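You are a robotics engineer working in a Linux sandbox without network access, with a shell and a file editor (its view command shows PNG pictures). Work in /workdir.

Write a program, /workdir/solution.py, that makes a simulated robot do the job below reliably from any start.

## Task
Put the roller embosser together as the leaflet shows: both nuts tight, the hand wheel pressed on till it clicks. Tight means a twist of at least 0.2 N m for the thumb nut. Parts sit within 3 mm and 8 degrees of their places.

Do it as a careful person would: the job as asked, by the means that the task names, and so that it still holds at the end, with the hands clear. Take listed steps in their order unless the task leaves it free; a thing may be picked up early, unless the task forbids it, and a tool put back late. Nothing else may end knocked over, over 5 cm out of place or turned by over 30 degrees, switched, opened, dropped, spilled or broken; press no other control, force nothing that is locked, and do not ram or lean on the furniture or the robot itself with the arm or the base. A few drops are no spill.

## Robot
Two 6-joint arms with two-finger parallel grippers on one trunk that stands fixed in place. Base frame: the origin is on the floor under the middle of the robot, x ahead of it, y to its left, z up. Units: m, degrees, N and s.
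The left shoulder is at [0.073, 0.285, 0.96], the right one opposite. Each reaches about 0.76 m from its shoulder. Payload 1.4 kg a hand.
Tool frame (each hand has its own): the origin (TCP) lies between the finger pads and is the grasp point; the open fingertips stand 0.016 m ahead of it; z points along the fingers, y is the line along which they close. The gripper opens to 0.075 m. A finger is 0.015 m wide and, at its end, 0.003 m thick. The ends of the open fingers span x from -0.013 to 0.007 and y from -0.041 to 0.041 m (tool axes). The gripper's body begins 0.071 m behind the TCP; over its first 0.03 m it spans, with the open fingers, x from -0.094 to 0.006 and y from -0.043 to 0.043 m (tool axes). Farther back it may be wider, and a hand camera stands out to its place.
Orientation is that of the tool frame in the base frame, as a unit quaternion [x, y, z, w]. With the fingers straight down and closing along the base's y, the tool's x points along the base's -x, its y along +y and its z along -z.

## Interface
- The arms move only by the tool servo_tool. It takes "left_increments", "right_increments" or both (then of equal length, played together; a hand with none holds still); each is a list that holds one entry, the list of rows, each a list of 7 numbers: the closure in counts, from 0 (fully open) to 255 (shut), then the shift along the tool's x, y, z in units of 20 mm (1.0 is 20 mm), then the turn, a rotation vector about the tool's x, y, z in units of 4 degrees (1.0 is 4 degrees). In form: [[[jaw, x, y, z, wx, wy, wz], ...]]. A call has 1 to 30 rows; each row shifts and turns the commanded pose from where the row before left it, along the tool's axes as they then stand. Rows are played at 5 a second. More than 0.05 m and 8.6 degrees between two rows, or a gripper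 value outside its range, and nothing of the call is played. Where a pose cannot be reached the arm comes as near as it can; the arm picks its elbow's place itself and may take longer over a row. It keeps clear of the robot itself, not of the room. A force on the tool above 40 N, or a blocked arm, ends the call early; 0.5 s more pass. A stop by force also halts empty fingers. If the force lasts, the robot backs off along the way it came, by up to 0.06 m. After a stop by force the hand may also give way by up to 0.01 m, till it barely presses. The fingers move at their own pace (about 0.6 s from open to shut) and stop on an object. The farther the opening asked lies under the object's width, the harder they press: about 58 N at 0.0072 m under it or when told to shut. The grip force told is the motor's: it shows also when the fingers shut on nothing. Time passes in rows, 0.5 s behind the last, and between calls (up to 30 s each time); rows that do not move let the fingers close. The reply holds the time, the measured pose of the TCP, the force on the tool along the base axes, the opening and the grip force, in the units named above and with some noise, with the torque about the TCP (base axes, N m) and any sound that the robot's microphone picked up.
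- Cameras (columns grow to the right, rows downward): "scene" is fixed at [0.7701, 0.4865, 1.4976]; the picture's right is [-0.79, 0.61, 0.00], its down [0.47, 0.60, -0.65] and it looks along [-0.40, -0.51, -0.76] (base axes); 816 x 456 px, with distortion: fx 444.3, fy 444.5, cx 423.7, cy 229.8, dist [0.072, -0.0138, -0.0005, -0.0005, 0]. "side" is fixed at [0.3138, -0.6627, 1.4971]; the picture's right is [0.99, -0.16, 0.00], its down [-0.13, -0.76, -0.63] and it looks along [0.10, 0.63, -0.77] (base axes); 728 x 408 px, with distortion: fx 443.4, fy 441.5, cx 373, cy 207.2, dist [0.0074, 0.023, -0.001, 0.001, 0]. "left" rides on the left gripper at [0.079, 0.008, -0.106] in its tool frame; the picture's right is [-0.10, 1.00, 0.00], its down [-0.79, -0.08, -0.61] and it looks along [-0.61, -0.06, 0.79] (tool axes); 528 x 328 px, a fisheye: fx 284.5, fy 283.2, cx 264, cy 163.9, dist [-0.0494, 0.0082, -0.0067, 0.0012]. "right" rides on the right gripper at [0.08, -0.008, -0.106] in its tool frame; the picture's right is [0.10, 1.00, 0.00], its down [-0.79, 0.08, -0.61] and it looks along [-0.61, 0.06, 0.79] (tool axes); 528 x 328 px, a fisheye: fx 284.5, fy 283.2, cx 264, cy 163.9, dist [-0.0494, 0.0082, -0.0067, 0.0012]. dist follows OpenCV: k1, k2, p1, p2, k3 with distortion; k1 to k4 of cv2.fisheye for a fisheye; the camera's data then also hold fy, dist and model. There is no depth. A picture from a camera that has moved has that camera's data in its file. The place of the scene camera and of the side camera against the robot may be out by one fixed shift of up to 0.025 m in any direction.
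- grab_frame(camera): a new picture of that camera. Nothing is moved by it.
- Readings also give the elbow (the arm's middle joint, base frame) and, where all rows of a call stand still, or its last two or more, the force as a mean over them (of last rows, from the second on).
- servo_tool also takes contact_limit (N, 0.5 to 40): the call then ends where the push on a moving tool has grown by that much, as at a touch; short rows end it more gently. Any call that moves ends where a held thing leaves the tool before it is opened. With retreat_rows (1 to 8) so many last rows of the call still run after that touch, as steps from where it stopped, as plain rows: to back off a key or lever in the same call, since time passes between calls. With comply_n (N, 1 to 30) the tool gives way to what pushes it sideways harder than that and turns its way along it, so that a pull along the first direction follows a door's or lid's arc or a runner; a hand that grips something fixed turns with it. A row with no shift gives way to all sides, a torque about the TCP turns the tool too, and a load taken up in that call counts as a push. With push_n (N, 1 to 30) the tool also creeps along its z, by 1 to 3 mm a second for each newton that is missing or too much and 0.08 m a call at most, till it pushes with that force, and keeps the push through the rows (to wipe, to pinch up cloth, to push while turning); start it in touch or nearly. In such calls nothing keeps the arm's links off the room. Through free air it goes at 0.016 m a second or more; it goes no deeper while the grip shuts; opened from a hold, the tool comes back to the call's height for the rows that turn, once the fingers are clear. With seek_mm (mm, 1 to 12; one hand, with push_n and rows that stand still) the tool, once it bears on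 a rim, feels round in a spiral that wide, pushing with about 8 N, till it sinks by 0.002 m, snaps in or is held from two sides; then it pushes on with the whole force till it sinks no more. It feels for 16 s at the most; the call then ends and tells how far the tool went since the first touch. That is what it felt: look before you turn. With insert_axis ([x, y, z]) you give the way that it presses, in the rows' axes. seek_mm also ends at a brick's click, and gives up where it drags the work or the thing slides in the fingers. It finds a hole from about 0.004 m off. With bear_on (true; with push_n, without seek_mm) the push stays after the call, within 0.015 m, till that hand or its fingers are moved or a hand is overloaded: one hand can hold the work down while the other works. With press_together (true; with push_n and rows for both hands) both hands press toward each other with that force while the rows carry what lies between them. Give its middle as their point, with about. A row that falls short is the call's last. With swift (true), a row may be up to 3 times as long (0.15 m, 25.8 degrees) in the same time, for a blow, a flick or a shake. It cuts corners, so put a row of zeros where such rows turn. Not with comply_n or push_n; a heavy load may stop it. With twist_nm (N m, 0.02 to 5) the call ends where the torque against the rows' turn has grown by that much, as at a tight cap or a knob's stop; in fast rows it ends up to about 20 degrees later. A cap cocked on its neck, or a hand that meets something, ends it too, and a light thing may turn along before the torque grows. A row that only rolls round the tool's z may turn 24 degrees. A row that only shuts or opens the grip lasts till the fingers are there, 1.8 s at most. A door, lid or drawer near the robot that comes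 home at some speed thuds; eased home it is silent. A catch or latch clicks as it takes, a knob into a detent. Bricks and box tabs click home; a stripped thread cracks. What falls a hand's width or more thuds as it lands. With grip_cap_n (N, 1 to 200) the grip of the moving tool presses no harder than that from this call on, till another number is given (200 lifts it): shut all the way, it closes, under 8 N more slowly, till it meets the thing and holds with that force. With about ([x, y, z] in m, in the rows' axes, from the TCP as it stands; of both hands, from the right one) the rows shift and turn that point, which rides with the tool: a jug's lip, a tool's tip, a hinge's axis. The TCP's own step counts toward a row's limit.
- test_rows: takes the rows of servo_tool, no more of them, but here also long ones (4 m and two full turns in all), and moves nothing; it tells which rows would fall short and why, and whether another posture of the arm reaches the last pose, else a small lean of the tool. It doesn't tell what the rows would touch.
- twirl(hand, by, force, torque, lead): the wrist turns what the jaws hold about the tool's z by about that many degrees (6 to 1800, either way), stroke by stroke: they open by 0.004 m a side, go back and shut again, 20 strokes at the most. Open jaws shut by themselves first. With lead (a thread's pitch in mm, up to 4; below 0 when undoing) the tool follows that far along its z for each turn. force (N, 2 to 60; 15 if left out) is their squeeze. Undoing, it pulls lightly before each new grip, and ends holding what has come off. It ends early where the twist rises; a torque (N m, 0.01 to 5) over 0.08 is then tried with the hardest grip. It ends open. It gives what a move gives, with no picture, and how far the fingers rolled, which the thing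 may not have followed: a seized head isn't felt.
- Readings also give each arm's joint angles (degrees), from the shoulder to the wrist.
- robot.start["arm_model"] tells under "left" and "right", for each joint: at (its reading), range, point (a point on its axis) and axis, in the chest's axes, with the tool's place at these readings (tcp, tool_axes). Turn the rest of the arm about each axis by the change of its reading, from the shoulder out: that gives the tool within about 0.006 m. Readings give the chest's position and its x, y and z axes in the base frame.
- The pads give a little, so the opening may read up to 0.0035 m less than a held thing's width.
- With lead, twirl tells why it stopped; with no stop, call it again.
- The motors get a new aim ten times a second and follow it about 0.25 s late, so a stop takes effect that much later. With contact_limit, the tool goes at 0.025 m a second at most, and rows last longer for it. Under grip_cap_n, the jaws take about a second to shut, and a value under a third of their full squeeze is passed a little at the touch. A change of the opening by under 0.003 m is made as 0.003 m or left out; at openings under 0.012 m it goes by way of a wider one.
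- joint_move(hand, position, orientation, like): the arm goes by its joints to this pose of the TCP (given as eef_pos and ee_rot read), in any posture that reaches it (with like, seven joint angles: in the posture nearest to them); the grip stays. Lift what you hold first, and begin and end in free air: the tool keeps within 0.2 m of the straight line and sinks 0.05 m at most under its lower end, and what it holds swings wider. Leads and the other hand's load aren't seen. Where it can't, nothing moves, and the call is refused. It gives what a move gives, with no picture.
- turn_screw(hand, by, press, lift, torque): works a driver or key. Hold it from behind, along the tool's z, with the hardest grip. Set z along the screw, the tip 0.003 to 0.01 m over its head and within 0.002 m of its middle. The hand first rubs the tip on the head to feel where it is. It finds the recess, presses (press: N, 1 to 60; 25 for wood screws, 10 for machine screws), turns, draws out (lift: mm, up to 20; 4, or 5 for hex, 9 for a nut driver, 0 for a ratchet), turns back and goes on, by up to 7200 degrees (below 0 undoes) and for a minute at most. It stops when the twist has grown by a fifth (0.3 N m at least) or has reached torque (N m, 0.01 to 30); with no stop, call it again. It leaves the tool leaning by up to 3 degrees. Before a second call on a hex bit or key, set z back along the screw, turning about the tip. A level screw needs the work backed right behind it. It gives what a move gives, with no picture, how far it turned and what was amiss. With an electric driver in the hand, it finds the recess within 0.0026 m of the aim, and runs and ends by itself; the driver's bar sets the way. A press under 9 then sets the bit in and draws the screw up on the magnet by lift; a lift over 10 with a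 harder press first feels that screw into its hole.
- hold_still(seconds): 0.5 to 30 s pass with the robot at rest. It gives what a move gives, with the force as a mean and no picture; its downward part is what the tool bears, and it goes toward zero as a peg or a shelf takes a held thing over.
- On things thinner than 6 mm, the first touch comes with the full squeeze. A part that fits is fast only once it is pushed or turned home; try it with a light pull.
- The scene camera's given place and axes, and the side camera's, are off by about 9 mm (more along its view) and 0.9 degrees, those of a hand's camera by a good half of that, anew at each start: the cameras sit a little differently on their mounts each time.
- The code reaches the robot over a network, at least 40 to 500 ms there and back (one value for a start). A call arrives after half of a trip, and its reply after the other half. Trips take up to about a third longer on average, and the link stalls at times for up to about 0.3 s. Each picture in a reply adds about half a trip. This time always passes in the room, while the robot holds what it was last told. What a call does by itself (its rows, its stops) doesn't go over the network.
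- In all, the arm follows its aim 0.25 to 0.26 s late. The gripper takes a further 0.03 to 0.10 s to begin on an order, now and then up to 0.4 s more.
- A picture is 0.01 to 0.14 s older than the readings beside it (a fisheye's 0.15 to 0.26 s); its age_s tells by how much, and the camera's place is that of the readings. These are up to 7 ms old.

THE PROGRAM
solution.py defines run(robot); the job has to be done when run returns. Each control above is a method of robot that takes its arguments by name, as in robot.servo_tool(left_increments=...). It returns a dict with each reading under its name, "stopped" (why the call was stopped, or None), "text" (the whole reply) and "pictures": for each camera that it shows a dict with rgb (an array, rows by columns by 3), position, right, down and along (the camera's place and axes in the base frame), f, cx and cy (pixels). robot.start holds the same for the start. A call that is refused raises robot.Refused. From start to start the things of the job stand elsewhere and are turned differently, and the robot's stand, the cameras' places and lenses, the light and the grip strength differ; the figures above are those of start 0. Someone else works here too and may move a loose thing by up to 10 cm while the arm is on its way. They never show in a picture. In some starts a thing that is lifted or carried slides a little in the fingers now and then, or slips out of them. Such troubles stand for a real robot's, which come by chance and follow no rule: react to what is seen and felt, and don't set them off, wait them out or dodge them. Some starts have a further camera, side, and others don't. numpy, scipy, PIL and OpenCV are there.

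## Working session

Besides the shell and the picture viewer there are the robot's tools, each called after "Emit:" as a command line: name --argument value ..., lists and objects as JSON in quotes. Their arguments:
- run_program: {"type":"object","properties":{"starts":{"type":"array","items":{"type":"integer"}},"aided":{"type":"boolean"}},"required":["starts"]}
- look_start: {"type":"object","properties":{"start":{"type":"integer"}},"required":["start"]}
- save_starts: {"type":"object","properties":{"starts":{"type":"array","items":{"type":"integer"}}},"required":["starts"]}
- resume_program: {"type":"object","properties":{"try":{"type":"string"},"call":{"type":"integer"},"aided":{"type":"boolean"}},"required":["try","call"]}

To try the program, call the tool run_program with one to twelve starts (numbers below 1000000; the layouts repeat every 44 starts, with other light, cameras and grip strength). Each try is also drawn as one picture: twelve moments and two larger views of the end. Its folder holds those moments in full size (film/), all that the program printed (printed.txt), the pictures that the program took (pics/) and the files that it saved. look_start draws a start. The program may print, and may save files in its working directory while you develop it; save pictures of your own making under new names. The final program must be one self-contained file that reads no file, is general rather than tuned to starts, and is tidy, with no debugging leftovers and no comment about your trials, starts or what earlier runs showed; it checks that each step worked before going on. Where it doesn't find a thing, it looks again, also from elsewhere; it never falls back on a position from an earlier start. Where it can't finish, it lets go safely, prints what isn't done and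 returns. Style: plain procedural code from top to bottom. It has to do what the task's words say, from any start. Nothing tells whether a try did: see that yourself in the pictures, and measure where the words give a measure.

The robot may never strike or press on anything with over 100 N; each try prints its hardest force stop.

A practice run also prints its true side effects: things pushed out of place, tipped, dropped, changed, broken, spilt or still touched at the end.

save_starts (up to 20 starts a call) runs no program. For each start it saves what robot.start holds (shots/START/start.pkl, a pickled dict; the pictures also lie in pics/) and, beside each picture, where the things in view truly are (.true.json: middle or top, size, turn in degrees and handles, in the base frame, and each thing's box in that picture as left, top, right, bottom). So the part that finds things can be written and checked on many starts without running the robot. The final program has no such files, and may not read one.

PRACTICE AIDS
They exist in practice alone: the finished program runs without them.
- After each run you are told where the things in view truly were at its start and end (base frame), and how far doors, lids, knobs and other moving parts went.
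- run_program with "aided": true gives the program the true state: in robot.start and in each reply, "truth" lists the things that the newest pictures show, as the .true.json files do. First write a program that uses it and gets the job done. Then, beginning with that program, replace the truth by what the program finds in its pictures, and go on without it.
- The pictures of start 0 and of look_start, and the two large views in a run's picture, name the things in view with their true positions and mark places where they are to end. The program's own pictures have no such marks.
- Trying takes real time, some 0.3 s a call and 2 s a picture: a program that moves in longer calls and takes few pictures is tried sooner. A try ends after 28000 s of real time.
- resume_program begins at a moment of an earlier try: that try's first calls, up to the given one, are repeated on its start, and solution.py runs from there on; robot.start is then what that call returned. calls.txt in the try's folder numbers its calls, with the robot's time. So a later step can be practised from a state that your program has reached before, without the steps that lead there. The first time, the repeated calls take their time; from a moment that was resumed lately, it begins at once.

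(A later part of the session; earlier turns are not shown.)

```bash
cd /workdir; mkdir -p tools scratch; cat > tools/truth.py <<'E'
import json,glob,sys
def things(s):
    out=[]
    for f in sorted(glob.glob(f'/workdir/shots/{s}/pics/*.true.json')):
        for t in json.load(open(f))['things']:
            if not any(o['name']==t['name'] and o['centre']==t['centre'] for o in out): out.append(t)
    return out
if __name__=='__main__':
    for s in map(int,sys.argv[1:]):
        print('==',s)
        for t in sorted(things(s),key=lambda t:t['name']):
            print('  ',t['name'],t['centre'],t['size'],t['yaw'],t['tilt'],t['foot_top_z'],{k:v for k,v in t.items() if k not in('name','centre','size','yaw','tilt','foot_top_z','box')})
E
python3 tools/truth.py 0 1 2 3 44 45
python3 - <<'E'
import sys; sys.path.insert(0,'tools')
from truth import *
import collections
for name in ['embosser frame','rubber roller','flower roller','top bridge','feed plate','hand wheel']:
    print(name)
    for s in range(44):
        for t in things(s):
            if t['name']==name: print('  ',s,t['centre'],t['size'],t['yaw'],t['tilt'],t['foot_top_z'])
E
```

```text
== 0
   double bearing [0.665, -0.282, 0.76] [0.019, 0.032, 0.03] 113.0 24 [0.74, 0.781] {}
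   double bearing [0.368, -0.414, 0.755] [0.019, 0.032, 0.03] -108.0 0 [0.74, 0.77] {}
   embosser frame [0.457, -0.013, 0.805] [0.188, 0.125, 0.111] -145.0 0 [0.749, 0.86] {}
   feed plate [0.6, -0.27, 0.762] [0.132, 0.044, 0.011] -90.0 0 [0.757, 0.768] {}
   flower roller [0.481, 0.25, 0.764] [0.03, 0.03, 0.184] -180.0 90 [0.748, 0.78] {}
   half bearing [0.38, -0.279, 0.756] [0.019, 0.032, 0.014] 3.0 0 [0.749, 0.763] {}
   half bearing [0.39, -0.342, 0.756] [0.019, 0.032, 0.014] -90.0 180 [0.749, 0.763] {}
   half bearing [0.522, -0.377, 0.756] [0.019, 0.032, 0.014] -32.0 0 [0.749, 0.763] {}
   half bearing [0.456, -0.18, 0.756] [0.019, 0.032, 0.014] -90.0 180 [0.749, 0.763] {}
   hand wheel [0.526, -0.19, 0.773] [0.048, 0.048, 0.014] -180.0 90 [0.748, 0.798] {}
   rubber roller [0.404, 0.24, 0.764] [0.03, 0.03, 0.203] 0.0 90 [0.748, 0.78] {}
   spring pad [0.359, -0.226, 0.755] [0.019, 0.032, 0.012] -160.0 0 [0.749, 0.761] {}
   spring pad [0.43, -0.315, 0.755] [0.019, 0.032, 0.012] 0.0 0 [0.749, 0.761] {}
   thumb nut [0.472, -0.399, 0.745] [0.026, 0.026, 0.01] -137.0 0 [0.74, 0.75] {}
   thumb nut [0.53, -0.33, 0.754] [0.026, 0.026, 0.01] 90.0 0 [0.749, 0.759] {}
   top bridge [0.637, 0.224, 0.752] [0.184, 0.06, 0.006] 78.0 0 [0.749, 0.755] {}
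== 1
   double bearing [0.632, -0.053, 0.764] [0.019, 0.032, 0.03] 120.0 0 [0.749, 0.779] {}
   double bearing [0.416, -0.341, 0.749] [0.019, 0.032, 0.03] -26.0 90 [0.74, 0.759] {}
   embosser frame [0.46, 0.102, 0.805] [0.188, 0.125, 0.111] -174.0 0 [0.749, 0.86] {}
   feed plate [0.641, -0.21, 0.762] [0.132, 0.044, 0.011] -90.0 0 [0.757, 0.768] {}
   flower roller [0.523, 0.31, 0.764] [0.03, 0.03, 0.184] 180.0 90 [0.748, 0.78] {}
   half bearing [0.47, -0.364, 0.747] [0.019, 0.032, 0.014] 41.0 0 [0.74, 0.754] {}
   half bearing [0.431, -0.282, 0.756] [0.019, 0.032, 0.014] -90.0 180 [0.749, 0.763] {}
   half bearing [0.542, -0.209, 0.756] [0.019, 0.032, 0.014] -155.0 0 [0.749, 0.763] {}
   half bearing [0.497, -0.12, 0.756] [0.019, 0.032, 0.014] -90.0 180 [0.749, 0.763] {}
   hand wheel [0.567, -0.13, 0.773] [0.048, 0.048, 0.014] 180.0 90 [0.748, 0.798] {}
   rubber roller [0.446, 0.3, 0.764] [0.03, 0.03, 0.203] 0.0 90 [0.748, 0.78] {}
   spring pad [0.414, -0.194, 0.755] [0.019, 0.032, 0.012] -49.0 0 [0.749, 0.761] {}
   spring pad [0.612, -0.351, 0.746] [0.019, 0.032, 0.012] -112.0 0 [0.74, 0.752] {}
   thumb nut [0.674, -0.315, 0.754] [0.026, 0.026, 0.01] 123.0 0 [0.749, 0.759] {}
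   thumb nut [0.465, -0.181, 0.754] [0.026, 0.026, 0.01] -77.0 0 [0.749, 0.759] {}
   top bridge [0.645, 0.407, 0.757] [0.184, 0.06, 0.006] 36.0 8 [0.743, 0.771] {}
== 2
   double bearing [0.344, -0.136, 0.764] [0.019, 0.032, 0.03] -26.0 0 [0.749, 0.779] {}
   double bearing [0.326, -0.408, 0.755] [0.019, 0.032, 0.03] -116.0 0 [0.74, 0.77] {}
   embosser frame [0.443, -0.007, 0.805] [0.188, 0.125, 0.111] -23.0 0 [0.749, 0.86] {}
   feed plate [0.564, -0.265, 0.762] [0.132, 0.044, 0.011] -91.0 0 [0.757, 0.768] {}
   flower roller [0.452, 0.257, 0.764] [0.03, 0.03, 0.184] 179.0 90 [0.748, 0.78] {}
   half bearing [0.467, -0.367, 0.756] [0.019, 0.032, 0.014] 104.0 0 [0.749, 0.763] {}
   half bearing [0.353, -0.334, 0.756] [0.019, 0.032, 0.014] -91.0 180 [0.749, 0.763] {}
   half bearing [0.398, -0.285, 0.756] [0.019, 0.032, 0.014] -32.0 0 [0.749, 0.763] {}
   half bearing [0.421, -0.173, 0.756] [0.019, 0.032, 0.014] -91.0 180 [0.749, 0.763] {}
   hand wheel [0.491, -0.184, 0.773] [0.048, 0.048, 0.014] 179.0 90 [0.748, 0.798] {}
   rubber roller [0.376, 0.249, 0.764] [0.03, 0.03, 0.203] -1.0 90 [0.748, 0.78] {}
   spring pad [0.411, -0.235, 0.755] [0.019, 0.032, 0.012] -180.0 0 [0.749, 0.761] {}
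   spring pad [0.386, -0.377, 0.753] [0.019, 0.032, 0.012] -15.0 28 [0.74, 0.767] {}
   thumb nut [0.523, -0.372, 0.754] [0.026, 0.026, 0.01] 168.0 0 [0.749, 0.759] {}
   thumb nut [0.576, -0.367, 0.754] [0.026, 0.026, 0.01] -149.0 0 [0.749, 0.759] {}
   top bridge [0.579, 0.272, 0.76] [0.184, 0.06, 0.006] 73.0 0 [0.757, 0.763] {}
== 3
   double bearing [0.394, -0.444, 0.755] [0.019, 0.032, 0.03] -106.0 0 [0.74, 0.77] {}
   double bearing [0.599, -0.464, 0.755] [0.019, 0.032, 0.03] -27.0 0 [0.74, 0.77] {}
   embosser frame [0.493, -0.046, 0.805] [0.188, 0.125, 0.111] 129.0 0 [0.749, 0.86] {}
   feed plate [0.651, -0.317, 0.762] [0.132, 0.044, 0.011] -90.0 0 [0.757, 0.768] {}
   flower roller [0.529, 0.202, 0.764] [0.03, 0.03, 0.184] -180.0 90 [0.748, 0.78] {}
   half bearing [0.604, -0.319, 0.756] [0.019, 0.032, 0.014] -12.0 0 [0.749, 0.763] {}
   half bearing [0.441, -0.39, 0.756] [0.019, 0.032, 0.014] -90.0 180 [0.749, 0.763] {}
   half bearing [0.471, -0.327, 0.756] [0.019, 0.032, 0.014] -136.0 0 [0.749, 0.763] {}
   half bearing [0.507, -0.228, 0.756] [0.019, 0.032, 0.014] -90.0 180 [0.749, 0.763] {}
   hand wheel [0.576, -0.238, 0.773] [0.048, 0.048, 0.014] -180.0 90 [0.748, 0.798] {}
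   rubber roller [0.453, 0.192, 0.764] [0.03, 0.03, 0.203] 0.0 90 [0.748, 0.78] {}
   spring pad [0.534, -0.455, 0.746] [0.019, 0.032, 0.012] -136.0 0 [0.74, 0.752] {}
   spring pad [0.537, -0.347, 0.755] [0.019, 0.032, 0.012] -54.0 0 [0.749, 0.761] {}
   thumb nut [0.429, -0.277, 0.754] [0.026, 0.026, 0.01] -70.0 0 [0.749, 0.759] {}
   thumb nut [0.477, -0.459, 0.745] [0.026, 0.026, 0.01] -45.0 0 [0.74, 0.75] {}
   top bridge [0.682, 0.285, 0.752] [0.184, 0.06, 0.006] -72.0 0 [0.749, 0.755] {}
== 44
   double bearing [0.665, -0.282, 0.76] [0.019, 0.032, 0.03] 113.0 24 [0.74, 0.781] {}
   double bearing [0.368, -0.414, 0.755] [0.019, 0.032, 0.03] -108.0 0 [0.74, 0.77] {}
   embosser frame [0.457, -0.013, 0.805] [0.188, 0.125, 0.111] -145.0 0 [0.749, 0.86] {}
   feed plate [0.6, -0.27, 0.762] [0.132, 0.044, 0.011] -90.0 0 [0.757, 0.768] {}
   flower roller [0.481, 0.25, 0.764] [0.03, 0.03, 0.184] -180.0 90 [0.748, 0.78] {}
   half bearing [0.38, -0.279, 0.756] [0.019, 0.032, 0.014] 3.0 0 [0.749, 0.763] {}
   half bearing [0.39, -0.342, 0.756] [0.019, 0.032, 0.014] -90.0 180 [0.749, 0.763] {}
   half bearing [0.522, -0.377, 0.756] [0.019, 0.032, 0.014] -32.0 0 [0.749, 0.763] {}
   half bearing [0.456, -0.18, 0.756] [0.019, 0.032, 0.014] -90.0 180 [0.749, 0.763] {}
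   hand wheel [0.526, -0.19, 0.773] [0.048, 0.048, 0.014] -180.0 90 [0.748, 0.798] {}
   rubber roller [0.404, 0.24, 0.764] [0.03, 0.03, 0.203] 0.0 90 [0.748, 0.78] {}
   spring pad [0.359, -0.226, 0.755] [0.019, 0.032, 0.012] -160.0 0 [0.749, 0.761] {}
   spring pad [0.43, -0.315, 0.755] [0.019, 0.032, 0.012] 0.0 0 [0.749, 0.761] {}
   thumb nut [0.472, -0.399, 0.745] [0.026, 0.026, 0.01] -137.0 0 [0.74, 0.75] {}
   thumb nut [0.53, -0.33, 0.754] [0.026, 0.026, 0.01] 90.0 0 [0.749, 0.759] {}
   top bridge [0.637, 0.224, 0.752] [0.184, 0.06, 0.006] 78.0 0 [0.749, 0.755] {}
== 45
   double bearing [0.632, -0.053, 0.764] [0.019, 0.032, 0.03] 120.0 0 [0.749, 0.779] {}
   double bearing [0.417, -0.341, 0.749] [0.019, 0.032, 0.03] -26.0 90 [0.74, 0.759] {}
   embosser frame [0.46, 0.103, 0.805] [0.188, 0.125, 0.111] -174.0 0 [0.749, 0.86] {}
   feed plate [0.641, -0.21, 0.762] [0.132, 0.044, 0.011] -90.0 0 [0.757, 0.768] {}
   flower roller [0.522, 0.31, 0.764] [0.03, 0.03, 0.184] 180.0 90 [0.748, 0.78] {}
   half bearing [0.47, -0.363, 0.747] [0.019, 0.032, 0.014] 41.0 0 [0.74, 0.754] {}
   half bearing [0.431, -0.282, 0.756] [0.019, 0.032, 0.014] -90.0 180 [0.749, 0.763] {}
   half bearing [0.542, -0.209, 0.756] [0.019, 0.032, 0.014] -155.0 0 [0.749, 0.763] {}
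   half bearing [0.497, -0.12, 0.756] [0.019, 0.032, 0.014] -90.0 180 [0.749, 0.763] {}
   hand wheel [0.567, -0.13, 0.773] [0.048, 0.048, 0.014] 180.0 90 [0.748, 0.798] {}
   rubber roller [0.446, 0.301, 0.764] [0.03, 0.03, 0.203] 0.0 90 [0.748, 0.78] {}
   spring pad [0.414, -0.194, 0.755] [0.019, 0.032, 0.012] -49.0 0 [0.749, 0.761] {}
   spring pad [0.612, -0.351, 0.746] [0.019, 0.032, 0.012] -112.0 0 [0.74, 0.752] {}
   thumb nut [0.674, -0.315, 0.754] [0.026, 0.026, 0.01] 123.0 0 [0.749, 0.759] {}
   thumb nut [0.465, -0.181, 0.754] [0.026, 0.026, 0.01] -77.0 0 [0.749, 0.759] {}
   top bridge [0.645, 0.407, 0.757] [0.184, 0.06, 0.006] 36.0 8 [0.743, 0.771] {}
embosser frame
   0 [0.457, -0.013, 0.805] [0.188, 0.125, 0.111] -145.0 0 [0.749, 0.86]
   1 [0.46, 0.102, 0.805] [0.188, 0.125, 0.111] -174.0 0 [0.749, 0.86]
   2 [0.443, -0.007, 0.805] [0.188, 0.125, 0.111] -23.0 0 [0.749, 0.86]
   3 [0.493, -0.046, 0.805] [0.188, 0.125, 0.111] 129.0 0 [0.749, 0.86]
   4 [0.492, 0.115, 0.805] [0.188, 0.125, 0.111] -167.0 0 [0.749, 0.86]
   5 [0.495, 0.091, 0.805] [0.188, 0.125, 0.111] -90.0 0 [0.749, 0.86]
   6 [0.482, -0.028, 0.805] [0.188, 0.125, 0.111] 19.0 0 [0.749, 0.86]
   7 [0.394, 0.01, 0.805] [0.188, 0.125, 0.111] -6.0 0 [0.749, 0.86]
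   8 [0.434, -0.051, 0.805] [0.188, 0.125, 0.111] 36.0 0 [0.749, 0.86]
   9 [0.527, -0.049, 0.805] [0.188, 0.125, 0.111] 89.0 0 [0.749, 0.86]
   10 [0.474, 0.07, 0.805] [0.188, 0.125, 0.111] -77.0 0 [0.749, 0.86]
   11 [0.416, 0.004, 0.805] [0.188, 0.125, 0.111] -173.0 0 [0.749, 0.86]
   12 [0.591, 0.019, 0.805] [0.188, 0.125, 0.111] -80.0 0 [0.749, 0.86]
   13 [0.389, -0.023, 0.805] [0.188, 0.125, 0.111] 179.0 0 [0.749, 0.86]
   14 [0.359, 0.111, 0.805] [0.188, 0.125, 0.111] -159.0 0 [0.749, 0.86]
   15 [0.376, 0.057, 0.805] [0.188, 0.125, 0.111] 111.0 0 [0.749, 0.86]
   16 [0.353, 0.041, 0.805] [0.188, 0.125, 0.111] 140.0 0 [0.749, 0.86]
   17 [0.44, -0.036, 0.805] [0.188, 0.125, 0.111] 0.0 0 [0.749, 0.86]
   18 [0.354, 0.09, 0.805] [0.188, 0.125, 0.111] -79.0 0 [0.749, 0.86]
   19 [0.312, 0.071, 0.805] [0.188, 0.125, 0.111] 82.0 0 [0.749, 0.86]
   20 [0.363, -0.046, 0.805] [0.188, 0.125, 0.111] 86.0 0 [0.749, 0.86]
   21 [0.325, 0.061, 0.805] [0.188, 0.125, 0.111] -99.0 0 [0.749, 0.86]
   22 [0.344, 0.103, 0.805] [0.188, 0.125, 0.111] 26.0 0 [0.749, 0.86]
   23 [0.405, 0.052, 0.805] [0.188, 0.125, 0.111] -100.0 0 [0.749, 0.86]
   24 [0.494, -0.027, 0.805] [0.188, 0.125, 0.111] 141.0 0 [0.749, 0.86]
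   25 [0.397, -0.057, 0.805] [0.188, 0.125, 0.111] -2.0 0 [0.749, 0.86]
   26 [0.395, 0.075, 0.805] [0.188, 0.125, 0.111] 111.0 0 [0.749, 0.86]
   27 [0.283, 0.046, 0.805] [0.188, 0.125, 0.111] 174.0 0 [0.749, 0.86]
   28 [0.485, -0.078, 0.805] [0.188, 0.125, 0.111] 9.0 0 [0.749, 0.86]
   29 [0.446, 0.073, 0.805] [0.188, 0.125, 0.111] 37.0 0 [0.749, 0.86]
   30 [0.385, 0.066, 0.805] [0.188, 0.125, 0.111] -120.0 0 [0.749, 0.86]
   31 [0.585, 0.082, 0.805] [0.188, 0.125, 0.111] 165.0 0 [0.749, 0.86]
   32 [0.353, 0.16, 0.805] [0.188, 0.125, 0.111] -90.0 0 [0.749, 0.86]
   33 [0.351, 0.02, 0.805] [0.188, 0.125, 0.111] 35.0 0 [0.749, 0.86]
   34 [0.529, -0.029, 0.805] [0.188, 0.125, 0.111] 19.0 0 [0.749, 0.86]
   35 [0.459, 0.081, 0.805] [0.188, 0.125, 0.111] -20.0 0 [0.749, 0.86]
   36 [0.358, 0.118, 0.805] [0.188, 0.125, 0.111] -10.0 0 [0.749, 0.86]
   37 [0.489, 0.073, 0.805] [0.188, 0.125, 0.111] -161.0 0 [0.749, 0.86]
   38 [0.335, 0.022, 0.805] [0.188, 0.125, 0.111] -23.0 0 [0.749, 0.86]
   39 [0.535, 0.085, 0.805] [0.188, 0.125, 0.111] -124.0 0 [0.749, 0.86]
   40 [0.378, 0.132, 0.805] [0.188, 0.125, 0.111] -87.0 0 [0.749, 0.86]
   41 [0.381, 0.056, 0.805] [0.188, 0.125, 0.111] 151.0 0 [0.749, 0.86]
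   42 [0.443, 0.076, 0.805] [0.188, 0.125, 0.111] -62.0 0 [0.749, 0.86]
   43 [0.388, -0.015, 0.805] [0.188, 0.125, 0.111] 83.0 0 [0.749, 0.86]
rubber roller
   0 [0.404, 0.24, 0.764] [0.03, 0.03, 0.203] 0.0 90 [0.748, 0.78]
   1 [0.446, 0.3, 0.764] [0.03, 0.03, 0.203] 0.0 90 [0.748, 0.78]
   2 [0.376, 0.249, 0.764] [0.03, 0.03, 0.203] -1.0 90 [0.748, 0.78]
   3 [0.453, 0.192, 0.764] [0.03, 0.03, 0.203] 0.0 90 [0.748, 0.78]
   4 [0.354, 0.341, 0.764] [0.03, 0.03, 0.203] 0.0 90 [0.748, 0.78]
   5 [0.354, 0.34, 0.764] [0.03, 0.03, 0.203] 0.0 90 [0.748, 0.78]
   6 [0.366, 0.273, 0.764] [0.03, 0.03, 0.203] -3.0 90 [0.748, 0.78]
   7 [0.364, 0.298, 0.764] [0.03, 0.03, 0.203] -1.0 90 [0.748, 0.78]
   8 [0.354, 0.19, 0.764] [0.03, 0.03, 0.203] 0.0 90 [0.748, 0.78]
   9 [0.421, 0.253, 0.764] [0.03, 0.03, 0.203] 0.0 90 [0.748, 0.78]
   10 [0.439, 0.353, 0.764] [0.03, 0.03, 0.203] 1.0 90 [0.748, 0.78]
   11 [0.354, 0.29, 0.764] [0.03, 0.03, 0.203] 0.0 90 [0.748, 0.78]
   12 [0.459, 0.313, 0.764] [0.03, 0.03, 0.203] -1.0 90 [0.748, 0.78]
   13 [0.35, 0.197, 0.764] [0.03, 0.03, 0.203] 1.0 90 [0.748, 0.78]
   14 [0.332, 0.372, 0.764] [0.03, 0.03, 0.203] -3.0 90 [0.748, 0.78]
   15 [0.354, 0.341, 0.764] [0.03, 0.03, 0.203] 0.0 90 [0.748, 0.78]
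   16 [0.254, 0.29, 0.764] [0.03, 0.03, 0.203] 0.0 90 [0.748, 0.78]
   17 [0.307, 0.26, 0.764] [0.03, 0.03, 0.203] -2.0 90 [0.748, 0.78]
   18 [0.297, 0.36, 0.764] [0.03, 0.03, 0.203] 2.0 90 [0.748, 0.78]
   19 [0.254, 0.34, 0.764] [0.03, 0.03, 0.203] 0.0 90 [0.748, 0.78]
   20 [0.242, 0.247, 0.764] [0.03, 0.03, 0.203] 0.0 90 [0.748, 0.78]
   21 [0.254, 0.34, 0.764] [0.03, 0.03, 0.203] 0.0 90 [0.748, 0.78]
   22 [0.304, 0.39, 0.764] [0.03, 0.03, 0.203] 0.0 90 [0.748, 0.78]
   23 [0.354, 0.34, 0.764] [0.03, 0.03, 0.203] 0.0 90 [0.748, 0.78]
   24 [0.357, 0.196, 0.764] [0.03, 0.03, 0.203] 0.0 90 [0.748, 0.78]
   25 [0.254, 0.24, 0.764] [0.03, 0.03, 0.203] 0.0 90 [0.748, 0.78]
   26 [0.345, 0.342, 0.764] [0.03, 0.03, 0.203] 0.0 90 [0.748, 0.78]
   27 [0.254, 0.29, 0.764] [0.03, 0.03, 0.203] 0.0 90 [0.748, 0.78]
   28 [0.454, 0.19, 0.764] [0.03, 0.03, 0.203] 0.0 90 [0.748, 0.78]
   29 [0.419, 0.347, 0.764] [0.03, 0.03, 0.203] 1.0 90 [0.748, 0.78]
   30 [0.347, 0.305, 0.764] [0.03, 0.03, 0.203] 1.0 90 [0.748, 0.78]
   31 [0.444, 0.266, 0.764] [0.03, 0.03, 0.203] 0.0 90 [0.748, 0.78]
   32 [0.254, 0.39, 0.764] [0.03, 0.03, 0.203] 0.0 90 [0.748, 0.78]
   33 [0.327, 0.269, 0.764] [0.03, 0.03, 0.203] -1.0 90 [0.748, 0.78]
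   34 [0.393, 0.258, 0.764] [0.03, 0.03, 0.203] 1.0 90 [0.748, 0.78]
   35 [0.409, 0.306, 0.764] [0.03, 0.03, 0.203] 0.0 90 [0.748, 0.78]
   36 [0.322, 0.382, 0.764] [0.03, 0.03, 0.203] -1.0 90 [0.748, 0.78]
   37 [0.408, 0.357, 0.764] [0.03, 0.03, 0.203] 1.0 90 [0.748, 0.78]
   38 [0.304, 0.24, 0.764] [0.03, 0.03, 0.203] 0.0 90 [0.748, 0.78]
   39 [0.454, 0.341, 0.764] [0.03, 0.03, 0.203] 0.0 90 [0.748, 0.78]
   40 [0.335, 0.345, 0.764] [0.03, 0.03, 0.203] 1.0 90 [0.748, 0.78]
   41 [0.304, 0.34, 0.764] [0.03, 0.03, 0.203] 0.0 90 [0.748, 0.78]
   42 [0.304, 0.29, 0.764] [0.03, 0.03, 0.203] 0.0 90 [0.748, 0.78]
   43 [0.354, 0.24, 0.764] [0.03, 0.03, 0.203] 0.0 90 [0.748, 0.78]
flower roller
   0 [0.481, 0.25, 0.764] [0.03, 0.03, 0.184] -180.0 90 [0.748, 0.78]
   1 [0.523, 0.31, 0.764] [0.03, 0.03, 0.184] 180.0 90 [0.748, 0.78]
   2 [0.452, 0.257, 0.764] [0.03, 0.03, 0.184] 179.0 90 [0.748, 0.78]
   3 [0.529, 0.202, 0.764] [0.03, 0.03, 0.184] -180.0 90 [0.748, 0.78]
   4 [0.431, 0.35, 0.764] [0.03, 0.03, 0.184] -180.0 90 [0.748, 0.78]
   5 [0.431, 0.35, 0.764] [0.03, 0.03, 0.184] -180.0 90 [0.748, 0.78]
   6 [0.443, 0.279, 0.764] [0.03, 0.03, 0.184] 177.0 90 [0.748, 0.78]
   7 [0.44, 0.306, 0.764] [0.03, 0.03, 0.184] 179.0 90 [0.748, 0.78]
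   8 [0.431, 0.2, 0.764] [0.03, 0.03, 0.184] -180.0 90 [0.748, 0.78]
   9 [0.498, 0.262, 0.764] [0.03, 0.03, 0.184] 180.0 90 [0.748, 0.78]
   10 [0.516, 0.363, 0.764] [0.03, 0.03, 0.184] -179.0 90 [0.748, 0.78]
   11 [0.431, 0.3, 0.764] [0.03, 0.03, 0.184] -180.0 90 [0.748, 0.78]
   12 [0.536, 0.321, 0.764] [0.03, 0.03, 0.184] 179.0 90 [0.748, 0.78]
   13 [0.426, 0.207, 0.764] [0.03, 0.03, 0.184] -179.0 90 [0.748, 0.78]
   14 [0.408, 0.379, 0.764] [0.03, 0.03, 0.184] 177.0 90 [0.748, 0.78]
   15 [0.431, 0.35, 0.764] [0.03, 0.03, 0.184] -180.0 90 [0.748, 0.78]
   16 [0.331, 0.3, 0.764] [0.03, 0.03, 0.184] -180.0 90 [0.748, 0.78]
   17 [0.384, 0.267, 0.764] [0.03, 0.03, 0.184] 178.0 90 [0.748, 0.78]
   18 [0.373, 0.373, 0.764] [0.03, 0.03, 0.184] -178.0 90 [0.748, 0.78]
   19 [0.331, 0.35, 0.764] [0.03, 0.03, 0.184] -180.0 90 [0.748, 0.78]
   20 [0.318, 0.257, 0.764] [0.03, 0.03, 0.184] -180.0 90 [0.748, 0.78]
   21 [0.331, 0.35, 0.764] [0.03, 0.03, 0.184] -180.0 90 [0.748, 0.78]
   22 [0.381, 0.4, 0.764] [0.03, 0.03, 0.184] -180.0 90 [0.748, 0.78]
   23 [0.431, 0.35, 0.764] [0.03, 0.03, 0.184] -180.0 90 [0.748, 0.78]
   24 [0.434, 0.205, 0.764] [0.03, 0.03, 0.184] 180.0 90 [0.748, 0.78]
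   25 [0.331, 0.25, 0.764] [0.03, 0.03, 0.184] 180.0 90 [0.748, 0.78]
   26 [0.422, 0.352, 0.764] [0.03, 0.03, 0.184] -180.0 90 [0.748, 0.78]
   27 [0.331, 0.3, 0.764] [0.03, 0.03, 0.184] -180.0 90 [0.748, 0.78]
   28 [0.531, 0.2, 0.764] [0.03, 0.03, 0.184] -180.0 90 [0.748, 0.78]
   29 [0.495, 0.358, 0.764] [0.03, 0.03, 0.184] -179.0 90 [0.748, 0.78]
   30 [0.423, 0.316, 0.764] [0.03, 0.03, 0.184] -179.0 90 [0.748, 0.78]
   31 [0.52, 0.275, 0.764] [0.03, 0.03, 0.184] 180.0 90 [0.748, 0.78]
   32 [0.331, 0.4, 0.764] [0.03, 0.03, 0.184] -180.0 90 [0.748, 0.78]
   33 [0.403, 0.278, 0.764] [0.03, 0.03, 0.184] 179.0 90 [0.748, 0.78]
   34 [0.47, 0.269, 0.764] [0.03, 0.03, 0.184] -179.0 90 [0.748, 0.78]
   35 [0.486, 0.315, 0.764] [0.03, 0.03, 0.184] 180.0 90 [0.748, 0.78]
   36 [0.399, 0.391, 0.764] [0.03, 0.03, 0.184] 179.0 90 [0.748, 0.78]
   37 [0.484, 0.368, 0.764] [0.03, 0.03, 0.184] -179.0 90 [0.748, 0.78]
   38 [0.381, 0.25, 0.764] [0.03, 0.03, 0.184] -180.0 90 [0.748, 0.78]
   39 [0.531, 0.35, 0.764] [0.03, 0.03, 0.184] -180.0 90 [0.748, 0.78]
   40 [0.411, 0.356, 0.764] [0.03, 0.03, 0.184] -179.0 90 [0.748, 0.78]
   41 [0.381, 0.35, 0.764] [0.03, 0.03, 0.184] 180.0 90 [0.748, 0.78]
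   42 [0.381, 0.3, 0.764] [0.03, 0.03, 0.184] -180.0 90 [0.748, 0.78]
   43 [0.431, 0.25, 0.764] [0.03, 0.03, 0.184] -180.0 90 [0.748, 0.78]
top bridge
   0 [0.637, 0.224, 0.752] [0.184, 0.06, 0.006] 78.0 0 [0.749, 0.755]
   1 [0.645, 0.407, 0.757] [0.184, 0.06, 0.006] 36.0 8 [0.743, 0.771]
   2 [0.579, 0.272, 0.76] [0.184, 0.06, 0.006] 73.0 0 [0.757, 0.763]
   3 [0.682, 0.285, 0.752] [0.184, 0.06, 0.006] -72.0 0 [0.749, 0.755]
   4 [0.601, 0.374, 0.752] [0.184, 0.06, 0.006] -174.0 5 [0.74, 0.764]
   5 [0.562, 0.365, 0.752] [0.184, 0.06, 0.006] -173.0 0 [0.749, 0.755]
   6 [0.59, 0.33, 0.757] [0.184, 0.06, 0.006] -15.0 9 [0.74, 0.775]
   7 [0.537, 0.378, 0.76] [0.184, 0.06, 0.006] 111.0 8 [0.743, 0.777]
   8 [0.545, 0.275, 0.76] [0.184, 0.06, 0.006] 78.0 8 [0.743, 0.776]
   9 [0.647, 0.207, 0.752] [0.184, 0.06, 0.006] -84.0 0 [0.749, 0.755]
   10 [0.696, 0.396, 0.751] [0.184, 0.06, 0.006] -178.0 5 [0.74, 0.762]
   11 [0.54, 0.331, 0.758] [0.184, 0.06, 0.006] -117.0 4 [0.749, 0.767]
   12 [0.647, 0.291, 0.758] [0.184, 0.06, 0.006] -128.0 4 [0.749, 0.766]
   13 [0.58, 0.264, 0.752] [0.184, 0.06, 0.006] 94.0 0 [0.749, 0.755]
   14 [0.542, 0.454, 0.759] [0.184, 0.06, 0.006] -154.0 11 [0.742, 0.775]
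   15 [0.592, 0.421, 0.752] [0.184, 0.06, 0.006] -115.0 0 [0.749, 0.755]
   16 [0.43, 0.389, 0.758] [0.184, 0.06, 0.006] -76.0 8 [0.741, 0.774]
   17 [0.521, 0.324, 0.759] [0.184, 0.06, 0.006] -63.0 11 [0.742, 0.776]
   18 [0.464, 0.419, 0.758] [0.184, 0.06, 0.006] 83.0 4 [0.749, 0.768]
   19 [0.455, 0.418, 0.76] [0.184, 0.06, 0.006] -44.0 0 [0.757, 0.763]
   20 [0.433, 0.295, 0.758] [0.184, 0.06, 0.006] 54.0 4 [0.749, 0.767]
   21 [0.476, 0.428, 0.752] [0.184, 0.06, 0.006] -99.0 0 [0.749, 0.755]
   22 [0.499, 0.445, 0.759] [0.184, 0.06, 0.006] -113.0 4 [0.749, 0.768]
   23 [0.55, 0.44, 0.758] [0.184, 0.06, 0.006] 44.0 8 [0.743, 0.773]
   24 [0.574, 0.27, 0.758] [0.184, 0.06, 0.006] 168.0 10 [0.74, 0.776]
   25 [0.438, 0.291, 0.758] [0.184, 0.06, 0.006] 71.0 4 [0.749, 0.768]
   26 [0.555, 0.43, 0.759] [0.184, 0.06, 0.006] -3.0 21 [0.74, 0.777]
   27 [0.469, 0.335, 0.758] [0.184, 0.06, 0.006] 103.0 4 [0.749, 0.767]
   28 [0.694, 0.196, 0.753] [0.184, 0.06, 0.006] 84.0 11 [0.742, 0.764]
   29 [0.656, 0.371, 0.752] [0.184, 0.06, 0.006] 0.0 0 [0.749, 0.755]
   30 [0.55, 0.29, 0.757] [0.184, 0.06, 0.006] 48.0 7 [0.744, 0.771]
   31 [0.649, 0.309, 0.752] [0.184, 0.06, 0.006] 16.0 0 [0.749, 0.755]
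   32 [0.451, 0.424, 0.752] [0.184, 0.06, 0.006] 49.0 0 [0.749, 0.755]
   33 [0.56, 0.344, 0.752] [0.184, 0.06, 0.006] -144.0 0 [0.749, 0.755]
   34 [0.569, 0.27, 0.76] [0.184, 0.06, 0.006] -89.0 0 [0.757, 0.763]
   35 [0.647, 0.204, 0.752] [0.184, 0.06, 0.006] -87.0 0 [0.749, 0.755]
   36 [0.494, 0.445, 0.759] [0.184, 0.06, 0.006] 66.0 4 [0.749, 0.769]
   37 [0.61, 0.36, 0.757] [0.184, 0.06, 0.006] 60.0 3 [0.749, 0.765]
   38 [0.471, 0.234, 0.76] [0.184, 0.06, 0.006] 90.0 0 [0.757, 0.763]
   39 [0.672, 0.385, 0.752] [0.184, 0.06, 0.006] 1.0 0 [0.749, 0.755]
   40 [0.542, 0.384, 0.758] [0.184, 0.06, 0.006] 117.0 4 [0.749, 0.766]
   41 [0.547, 0.265, 0.752] [0.184, 0.06, 0.006] 95.0 0 [0.749, 0.755]
   42 [0.529, 0.346, 0.752] [0.184, 0.06, 0.006] 98.0 0 [0.749, 0.755]
   43 [0.554, 0.333, 0.759] [0.184, 0.06, 0.006] 40.0 8 [0.744, 0.773]
feed plate
   0 [0.6, -0.27, 0.762] [0.132, 0.044, 0.011] -90.0 0 [0.757, 0.768]
   1 [0.641, -0.21, 0.762] [0.132, 0.044, 0.011] -90.0 0 [0.757, 0.768]
   2 [0.564, -0.265, 0.762] [0.132, 0.044, 0.011] -91.0 0 [0.757, 0.768]
   3 [0.651, -0.317, 0.762] [0.132, 0.044, 0.011] -90.0 0 [0.757, 0.768]
   4 [0.55, -0.17, 0.762] [0.132, 0.044, 0.011] -90.0 0 [0.757, 0.768]
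   5 [0.55, -0.17, 0.762] [0.132, 0.044, 0.011] -90.0 0 [0.757, 0.768]
   6 [0.538, -0.246, 0.762] [0.132, 0.044, 0.011] -93.0 0 [0.757, 0.768]
   7 [0.548, -0.217, 0.762] [0.132, 0.044, 0.011] -91.0 0 [0.757, 0.768]
   8 [0.55, -0.32, 0.762] [0.132, 0.044, 0.011] -90.0 0 [0.757, 0.768]
   9 [0.615, -0.258, 0.762] [0.132, 0.044, 0.011] -90.0 0 [0.757, 0.768]
   10 [0.641, -0.156, 0.762] [0.132, 0.044, 0.011] -89.0 0 [0.757, 0.768]
   11 [0.55, -0.22, 0.762] [0.132, 0.044, 0.011] -90.0 0 [0.757, 0.768]
   12 [0.646, -0.201, 0.762] [0.132, 0.044, 0.011] -91.0 0 [0.757, 0.768]
   13 [0.552, -0.311, 0.762] [0.132, 0.044, 0.011] -89.0 0 [0.757, 0.768]
   14 [0.505, -0.146, 0.762] [0.132, 0.044, 0.011] -93.0 0 [0.757, 0.768]
   15 [0.55, -0.17, 0.762] [0.132, 0.044, 0.011] -90.0 0 [0.757, 0.768]
   16 [0.45, -0.22, 0.762] [0.132, 0.044, 0.011] -90.0 0 [0.757, 0.768]
   17 [0.485, -0.257, 0.762] [0.132, 0.044, 0.011] -92.0 0 [0.757, 0.768]
   18 [0.513, -0.142, 0.762] [0.132, 0.044, 0.011] -88.0 0 [0.757, 0.768]
   19 [0.45, -0.17, 0.762] [0.132, 0.044, 0.011] -90.0 0 [0.757, 0.768]
   20 [0.441, -0.262, 0.762] [0.132, 0.044, 0.011] -90.0 0 [0.757, 0.768]
   21 [0.45, -0.17, 0.762] [0.132, 0.044, 0.011] -90.0 0 [0.757, 0.768]
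   22 [0.5, -0.12, 0.762] [0.132, 0.044, 0.011] -90.0 0 [0.757, 0.768]
   23 [0.55, -0.17, 0.762] [0.132, 0.044, 0.011] -90.0 0 [0.757, 0.768]
   24 [0.552, -0.315, 0.762] [0.132, 0.044, 0.011] -90.0 0 [0.757, 0.768]
   25 [0.45, -0.27, 0.762] [0.132, 0.044, 0.011] -90.0 0 [0.757, 0.768]
   26 [0.543, -0.167, 0.762] [0.132, 0.044, 0.011] -90.0 0 [0.757, 0.768]
   27 [0.45, -0.22, 0.762] [0.132, 0.044, 0.011] -90.0 0 [0.757, 0.768]
   28 [0.65, -0.32, 0.762] [0.132, 0.044, 0.011] -90.0 0 [0.757, 0.768]
   29 [0.625, -0.159, 0.762] [0.132, 0.044, 0.011] -89.0 0 [0.757, 0.768]
   30 [0.548, -0.203, 0.762] [0.132, 0.044, 0.011] -89.0 0 [0.757, 0.768]
   31 [0.635, -0.246, 0.762] [0.132, 0.044, 0.011] -90.0 0 [0.757, 0.768]
   32 [0.45, -0.12, 0.762] [0.132, 0.044, 0.011] -90.0 0 [0.757, 0.768]
   33 [0.515, -0.244, 0.762] [0.132, 0.044, 0.011] -91.0 0 [0.757, 0.768]
   34 [0.597, -0.249, 0.762] [0.132, 0.044, 0.011] -89.0 0 [0.757, 0.768]
   35 [0.603, -0.205, 0.762] [0.132, 0.044, 0.011] -90.0 0 [0.757, 0.768]
   36 [0.512, -0.13, 0.762] [0.132, 0.044, 0.011] -91.0 0 [0.757, 0.768]
   37 [0.614, -0.149, 0.762] [0.132, 0.044, 0.011] -89.0 0 [0.757, 0.768]
   38 [0.5, -0.27, 0.762] [0.132, 0.044, 0.011] -90.0 0 [0.757, 0.768]
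   39 [0.65, -0.17, 0.762] [0.132, 0.044, 0.011] -90.0 0 [0.757, 0.768]
   40 [0.541, -0.162, 0.762] [0.132, 0.044, 0.011] -89.0 0 [0.757, 0.768]
   41 [0.5, -0.17, 0.762] [0.132, 0.044, 0.011] -90.0 0 [0.757, 0.768]
   42 [0.5, -0.22, 0.762] [0.132, 0.044, 0.011] -90.0 0 [0.757, 0.768]
   43 [0.55, -0.27, 0.762] [0.132, 0.044, 0.011] -90.0 0 [0.757, 0.768]
hand wheel
   0 [0.526, -0.19, 0.773] [0.048, 0.048, 0.014] -180.0 90 [0.748, 0.798]
   1 [0.567, -0.13, 0.773] [0.048, 0.048, 0.014] 180.0 90 [0.748, 0.798]
   2 [0.491, -0.184, 0.773] [0.048, 0.048, 0.014] 179.0 90 [0.748, 0.798]
   3 [0.576, -0.238, 0.773] [0.048, 0.048, 0.014] -180.0 90 [0.748, 0.798]
   4 [0.476, -0.09, 0.773] [0.048, 0.048, 0.014] -180.0 90 [0.748, 0.798]
   5 [0.476, -0.09, 0.773] [0.048, 0.048, 0.014] -180.0 90 [0.748, 0.798]
   6 [0.467, -0.163, 0.773] [0.048, 0.048, 0.014] 177.0 90 [0.748, 0.798]
   7 [0.476, -0.135, 0.773] [0.048, 0.048, 0.014] 179.0 90 [0.748, 0.798]
   8 [0.476, -0.24, 0.773] [0.048, 0.048, 0.014] -180.0 90 [0.748, 0.798]
   9 [0.541, -0.178, 0.773] [0.048, 0.048, 0.014] 180.0 90 [0.748, 0.798]
   10 [0.566, -0.076, 0.773] [0.048, 0.048, 0.014] -179.0 90 [0.748, 0.798]
   11 [0.476, -0.14, 0.773] [0.048, 0.048, 0.014] -180.0 90 [0.748, 0.798]
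   12 [0.573, -0.12, 0.773] [0.048, 0.048, 0.014] 179.0 90 [0.748, 0.798]
   13 [0.477, -0.232, 0.773] [0.048, 0.048, 0.014] -179.0 90 [0.748, 0.798]
   14 [0.434, -0.063, 0.773] [0.048, 0.048, 0.014] 177.0 90 [0.748, 0.798]
   15 [0.476, -0.09, 0.773] [0.048, 0.048, 0.014] -180.0 90 [0.748, 0.798]
   16 [0.376, -0.14, 0.773] [0.048, 0.048, 0.014] -180.0 90 [0.748, 0.798]
   17 [0.413, -0.175, 0.773] [0.048, 0.048, 0.014] 178.0 90 [0.748, 0.798]
   18 [0.436, -0.065, 0.773] [0.048, 0.048, 0.014] -178.0 90 [0.748, 0.798]
   19 [0.376, -0.09, 0.773] [0.048, 0.048, 0.014] -180.0 90 [0.748, 0.798]
   20 [0.366, -0.182, 0.773] [0.048, 0.048, 0.014] -180.0 90 [0.748, 0.798]
   21 [0.376, -0.09, 0.773] [0.048, 0.048, 0.014] -180.0 90 [0.748, 0.798]
   22 [0.426, -0.04, 0.773] [0.048, 0.048, 0.014] -180.0 90 [0.748, 0.798]
   23 [0.476, -0.09, 0.773] [0.048, 0.048, 0.014] -180.0 90 [0.748, 0.798]
   24 [0.478, -0.235, 0.773] [0.048, 0.048, 0.014] 180.0 90 [0.748, 0.798]
   25 [0.376, -0.19, 0.773] [0.048, 0.048, 0.014] 180.0 90 [0.748, 0.798]
   26 [0.468, -0.088, 0.773] [0.048, 0.048, 0.014] -180.0 90 [0.748, 0.798]
   27 [0.376, -0.14, 0.773] [0.048, 0.048, 0.014] -180.0 90 [0.748, 0.798]
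   28 [0.576, -0.24, 0.773] [0.048, 0.048, 0.014] -180.0 90 [0.748, 0.798]
   29 [0.549, -0.081, 0.773] [0.048, 0.048, 0.014] -179.0 90 [0.748, 0.798]
   30 [0.473, -0.124, 0.773] [0.048, 0.048, 0.014] -179.0 90 [0.748, 0.798]
   31 [0.561, -0.165, 0.773] [0.048, 0.048, 0.014] 180.0 90 [0.748, 0.798]
   32 [0.376, -0.04, 0.773] [0.048, 0.048, 0.014] -180.0 90 [0.748, 0.798]
   33 [0.442, -0.163, 0.773] [0.048, 0.048, 0.014] 179.0 90 [0.748, 0.798]
   34 [0.521, -0.171, 0.773] [0.048, 0.048, 0.014] -179.0 90 [0.748, 0.798]
   35 [0.529, -0.125, 0.773] [0.048, 0.048, 0.014] 180.0 90 [0.748, 0.798]
   36 [0.439, -0.05, 0.773] [0.048, 0.048, 0.014] 179.0 90 [0.748, 0.798]
   37 [0.538, -0.071, 0.773] [0.048, 0.048, 0.014] -179.0 90 [0.748, 0.798]
   38 [0.426, -0.19, 0.773] [0.048, 0.048, 0.014] -180.0 90 [0.748, 0.798]
   39 [0.576, -0.09, 0.773] [0.048, 0.048, 0.014] -180.0 90 [0.748, 0.798]
   40 [0.465, -0.083, 0.773] [0.048, 0.048, 0.014] -179.0 90 [0.748, 0.798]
   41 [0.426, -0.09, 0.773] [0.048, 0.048, 0.014] 180.0 90 [0.748, 0.798]
   42 [0.426, -0.14, 0.773] [0.048, 0.048, 0.014] -180.0 90 [0.748, 0.798]
   43 [0.476, -0.19, 0.773] [0.048, 0.048, 0.014] -180.0 90 [0.748, 0.798]
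```

```bash
cd /workdir; python3 - <<'E'
import sys; sys.path.insert(0,'tools')
from truth import *
import collections,os
for s in range(44):
    T=things(s)
    w=[t for t in T if t['name']=='hand wheel'][0]['centre']
    print(s,len(T),'side' if os.path.exists(f'shots/{s}/pics/000_side.png') else '    ',end=' | ')
    for n,a in (('half bearing','H'),('double bearing','D'),('spring pad','S'),('thumb nut','N')):
        print(a,' '.join(f"{t['tilt']}" + ('t' if t['foot_top_z'][0]<0.745 else '') for t in T if t['name']==n),end=' | ')
    print([t['name'] for t in T if t['name'] not in ('half bearing','double bearing','spring pad','thumb nut','embosser frame','rubber roller','flower roller','top bridge','feed plate','hand wheel')])
E
python3 - <<'E'
import cv2,numpy as np,os
for k in range(4):
    ims=[cv2.imread(f'/workdir/shots/{s}/pics/000_scene.png') for s in range(k*6+2,k*6+8)]
    print([i.shape for i in ims])
    ims=[cv2.resize(i,(816,456)) for i in ims]
    cv2.imwrite(f'/workdir/scratch/m{k}.png',np.vstack([np.hstack(ims[i:i+2]) for i in (0,2,4)]))
E
```

```text
0 16 side | H 0 180 0 180 | D 24t 0t | S 0 0 | N 0t 0 | []
1 16 side | H 0t 180 0 180 | D 0 90t | S 0 0t | N 0 0 | []
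2 16 side | H 0 180 0 180 | D 0 0t | S 0 28t | N 0 0 | []
3 16 side | H 0 180 0 180 | D 0t 0t | S 0t 0 | N 0 0t | []
4 16 side | H 0 180 43t 180 | D 0 0t | S 0 0 | N 0 0 | []
5 16 side | H 0t 180 0 180 | D 0 0t | S 0 0 | N 0 0t | []
6 16 side | H 0 180 0 180 | D 90t 0t | S 0t 0 | N 0 0t | []
7 16 side | H 0 180 0t 180 | D 0 0 | S 17t 0 | N 0 0 | []
8 16 side | H 0 180 0 180 | D 19t 0 | S 0t 0 | N 0 0 | []
9 16 side | H 22t 180 0 180 | D 0t 0t | S 0t 0 | N 0 0 | []
10 16 side | H 0t 180 0 180 | D 0 25t | S 0 0 | N 0 0t | []
11 16 side | H 0 180 0 180 | D 0t 0 | S 0t 0 | N 0t 0t | []
12 16 side | H 0 180 0t 180 | D 0 0 | S 0 0t | N 0 0t | []
13 16 side | H 0t 180 0 180 | D 0 0t | S 0 26t | N 0 0 | []
14 16 side | H 0 180 0t 180 | D 0 90t | S 0t 0 | N 0t 0t | []
15 16 side | H 0 180 0 180 | D 25t 0 | S 0 0 | N 0 0t | []
16 16 side | H 0 180 0t 180 | D 19t 0 | S 0 0t | N 0 0t | []
17 16 side | H 0 180 0 180 | D 0 0t | S 0 0t | N 0t 0 | []
18 16 side | H 31t 180 0 180 | D 0 0t | S 0 0 | N 0 0 | []
19 16 side | H 0 180 0 180 | D 0 0t | S 0 0t | N 0 0t | []
20 16 side | H 0 180 26t 180 | D 25t 0 | S 0 0t | N 0 0t | []
21 16 side | H 0 180 0 180 | D 0 0 | S 0 0t | N 0 38t | []
22 16 side | H 0t 180 90t 180 | D 0 90t | S 0 0t | N 0 0 | []
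23 16 side | H 0 180 0 180 | D 0 25t | S 0 0 | N 46t 0t | []
24 16 side | H 90t 180 0 180 | D 25t 25t | S 0 0 | N 0 0t | []
25 16 side | H 0 180 0t 180 | D 0 0t | S 0 0t | N 0 0 | []
26 16 side | H 0 180 45t 180 | D 0 0 | S 0 0 | N 0 21t | []
27 16 side | H 0 180 0 180 | D 0 0 | S 0t 0 | N 0t 0 | []
28 16 side | H 0 180 0t 180 | D 0 0 | S 0 0 | N 29t 0 | []
29 16 side | H 90t 180 0t 180 | D 0 0 | S 0 0 | N 0 0 | []
30 16 side | H 0 180 21t 180 | D 0 0t | S 0t 0 | N 0 0 | []
31 16 side | H 0 180 0t 180 | D 0 0t | S 0 0t | N 0 0 | []
32 16 side | H 0 180 0 180 | D 0 0t | S 0 0 | N 0 0t | []
33 16 side | H 41t 180 0t 180 | D 0 90t | S 0t 0 | N 0 0t | []
34 16 side | H 0 180 0 180 | D 0 0 | S 32t 0 | N 0 0 | []
35 16 side | H 20t 180 0 180 | D 0 0 | S 0 30t | N 0t 0 | []
36 16 side | H 0 180 21t 180 | D 25t 0 | S 0 0 | N 36t 0 | []
37 16 side | H 0 180 0 180 | D 0t 0t | S 0t 0 | N 0t 0 | []
38 16 side | H 0 180 0 180 | D 0 0t | S 0t 0 | N 0 0t | []
39 16 side | H 0 180 0 180 | D 20t 90t | S 0 0 | N 0t 0t | []
40 16 side | H 0 180 0t 180 | D 0 0t | S 0 0 | N 0 0t | []
41 16 side | H 0 180 90t 180 | D 0t 0t | S 0t 0 | N 0 0 | []
42 16 side | H 0 180 25t 180 | D 0 90t | S 0 0t | N 0 31t | []
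43 16 side | H 0 180 0 180 | D 25t 0t | S 0 0t | N 0 0 | []
[(456, 816, 3), (456, 816, 3), (456, 816, 3), (456, 816, 3), (456, 816, 3), (456, 816, 3)]
[(456, 816, 3), (456, 816, 3), (456, 816, 3), (456, 816, 3), (456, 816, 3), (456, 816, 3)]
[(456, 816, 3), (456, 816, 3), (456, 816, 3), (456, 816, 3), (456, 816, 3), (456, 816, 3)]
[(456, 816, 3), (456, 816, 3), (456, 816, 3), (456, 816, 3), (456, 816, 3), (456, 816, 3)]
```

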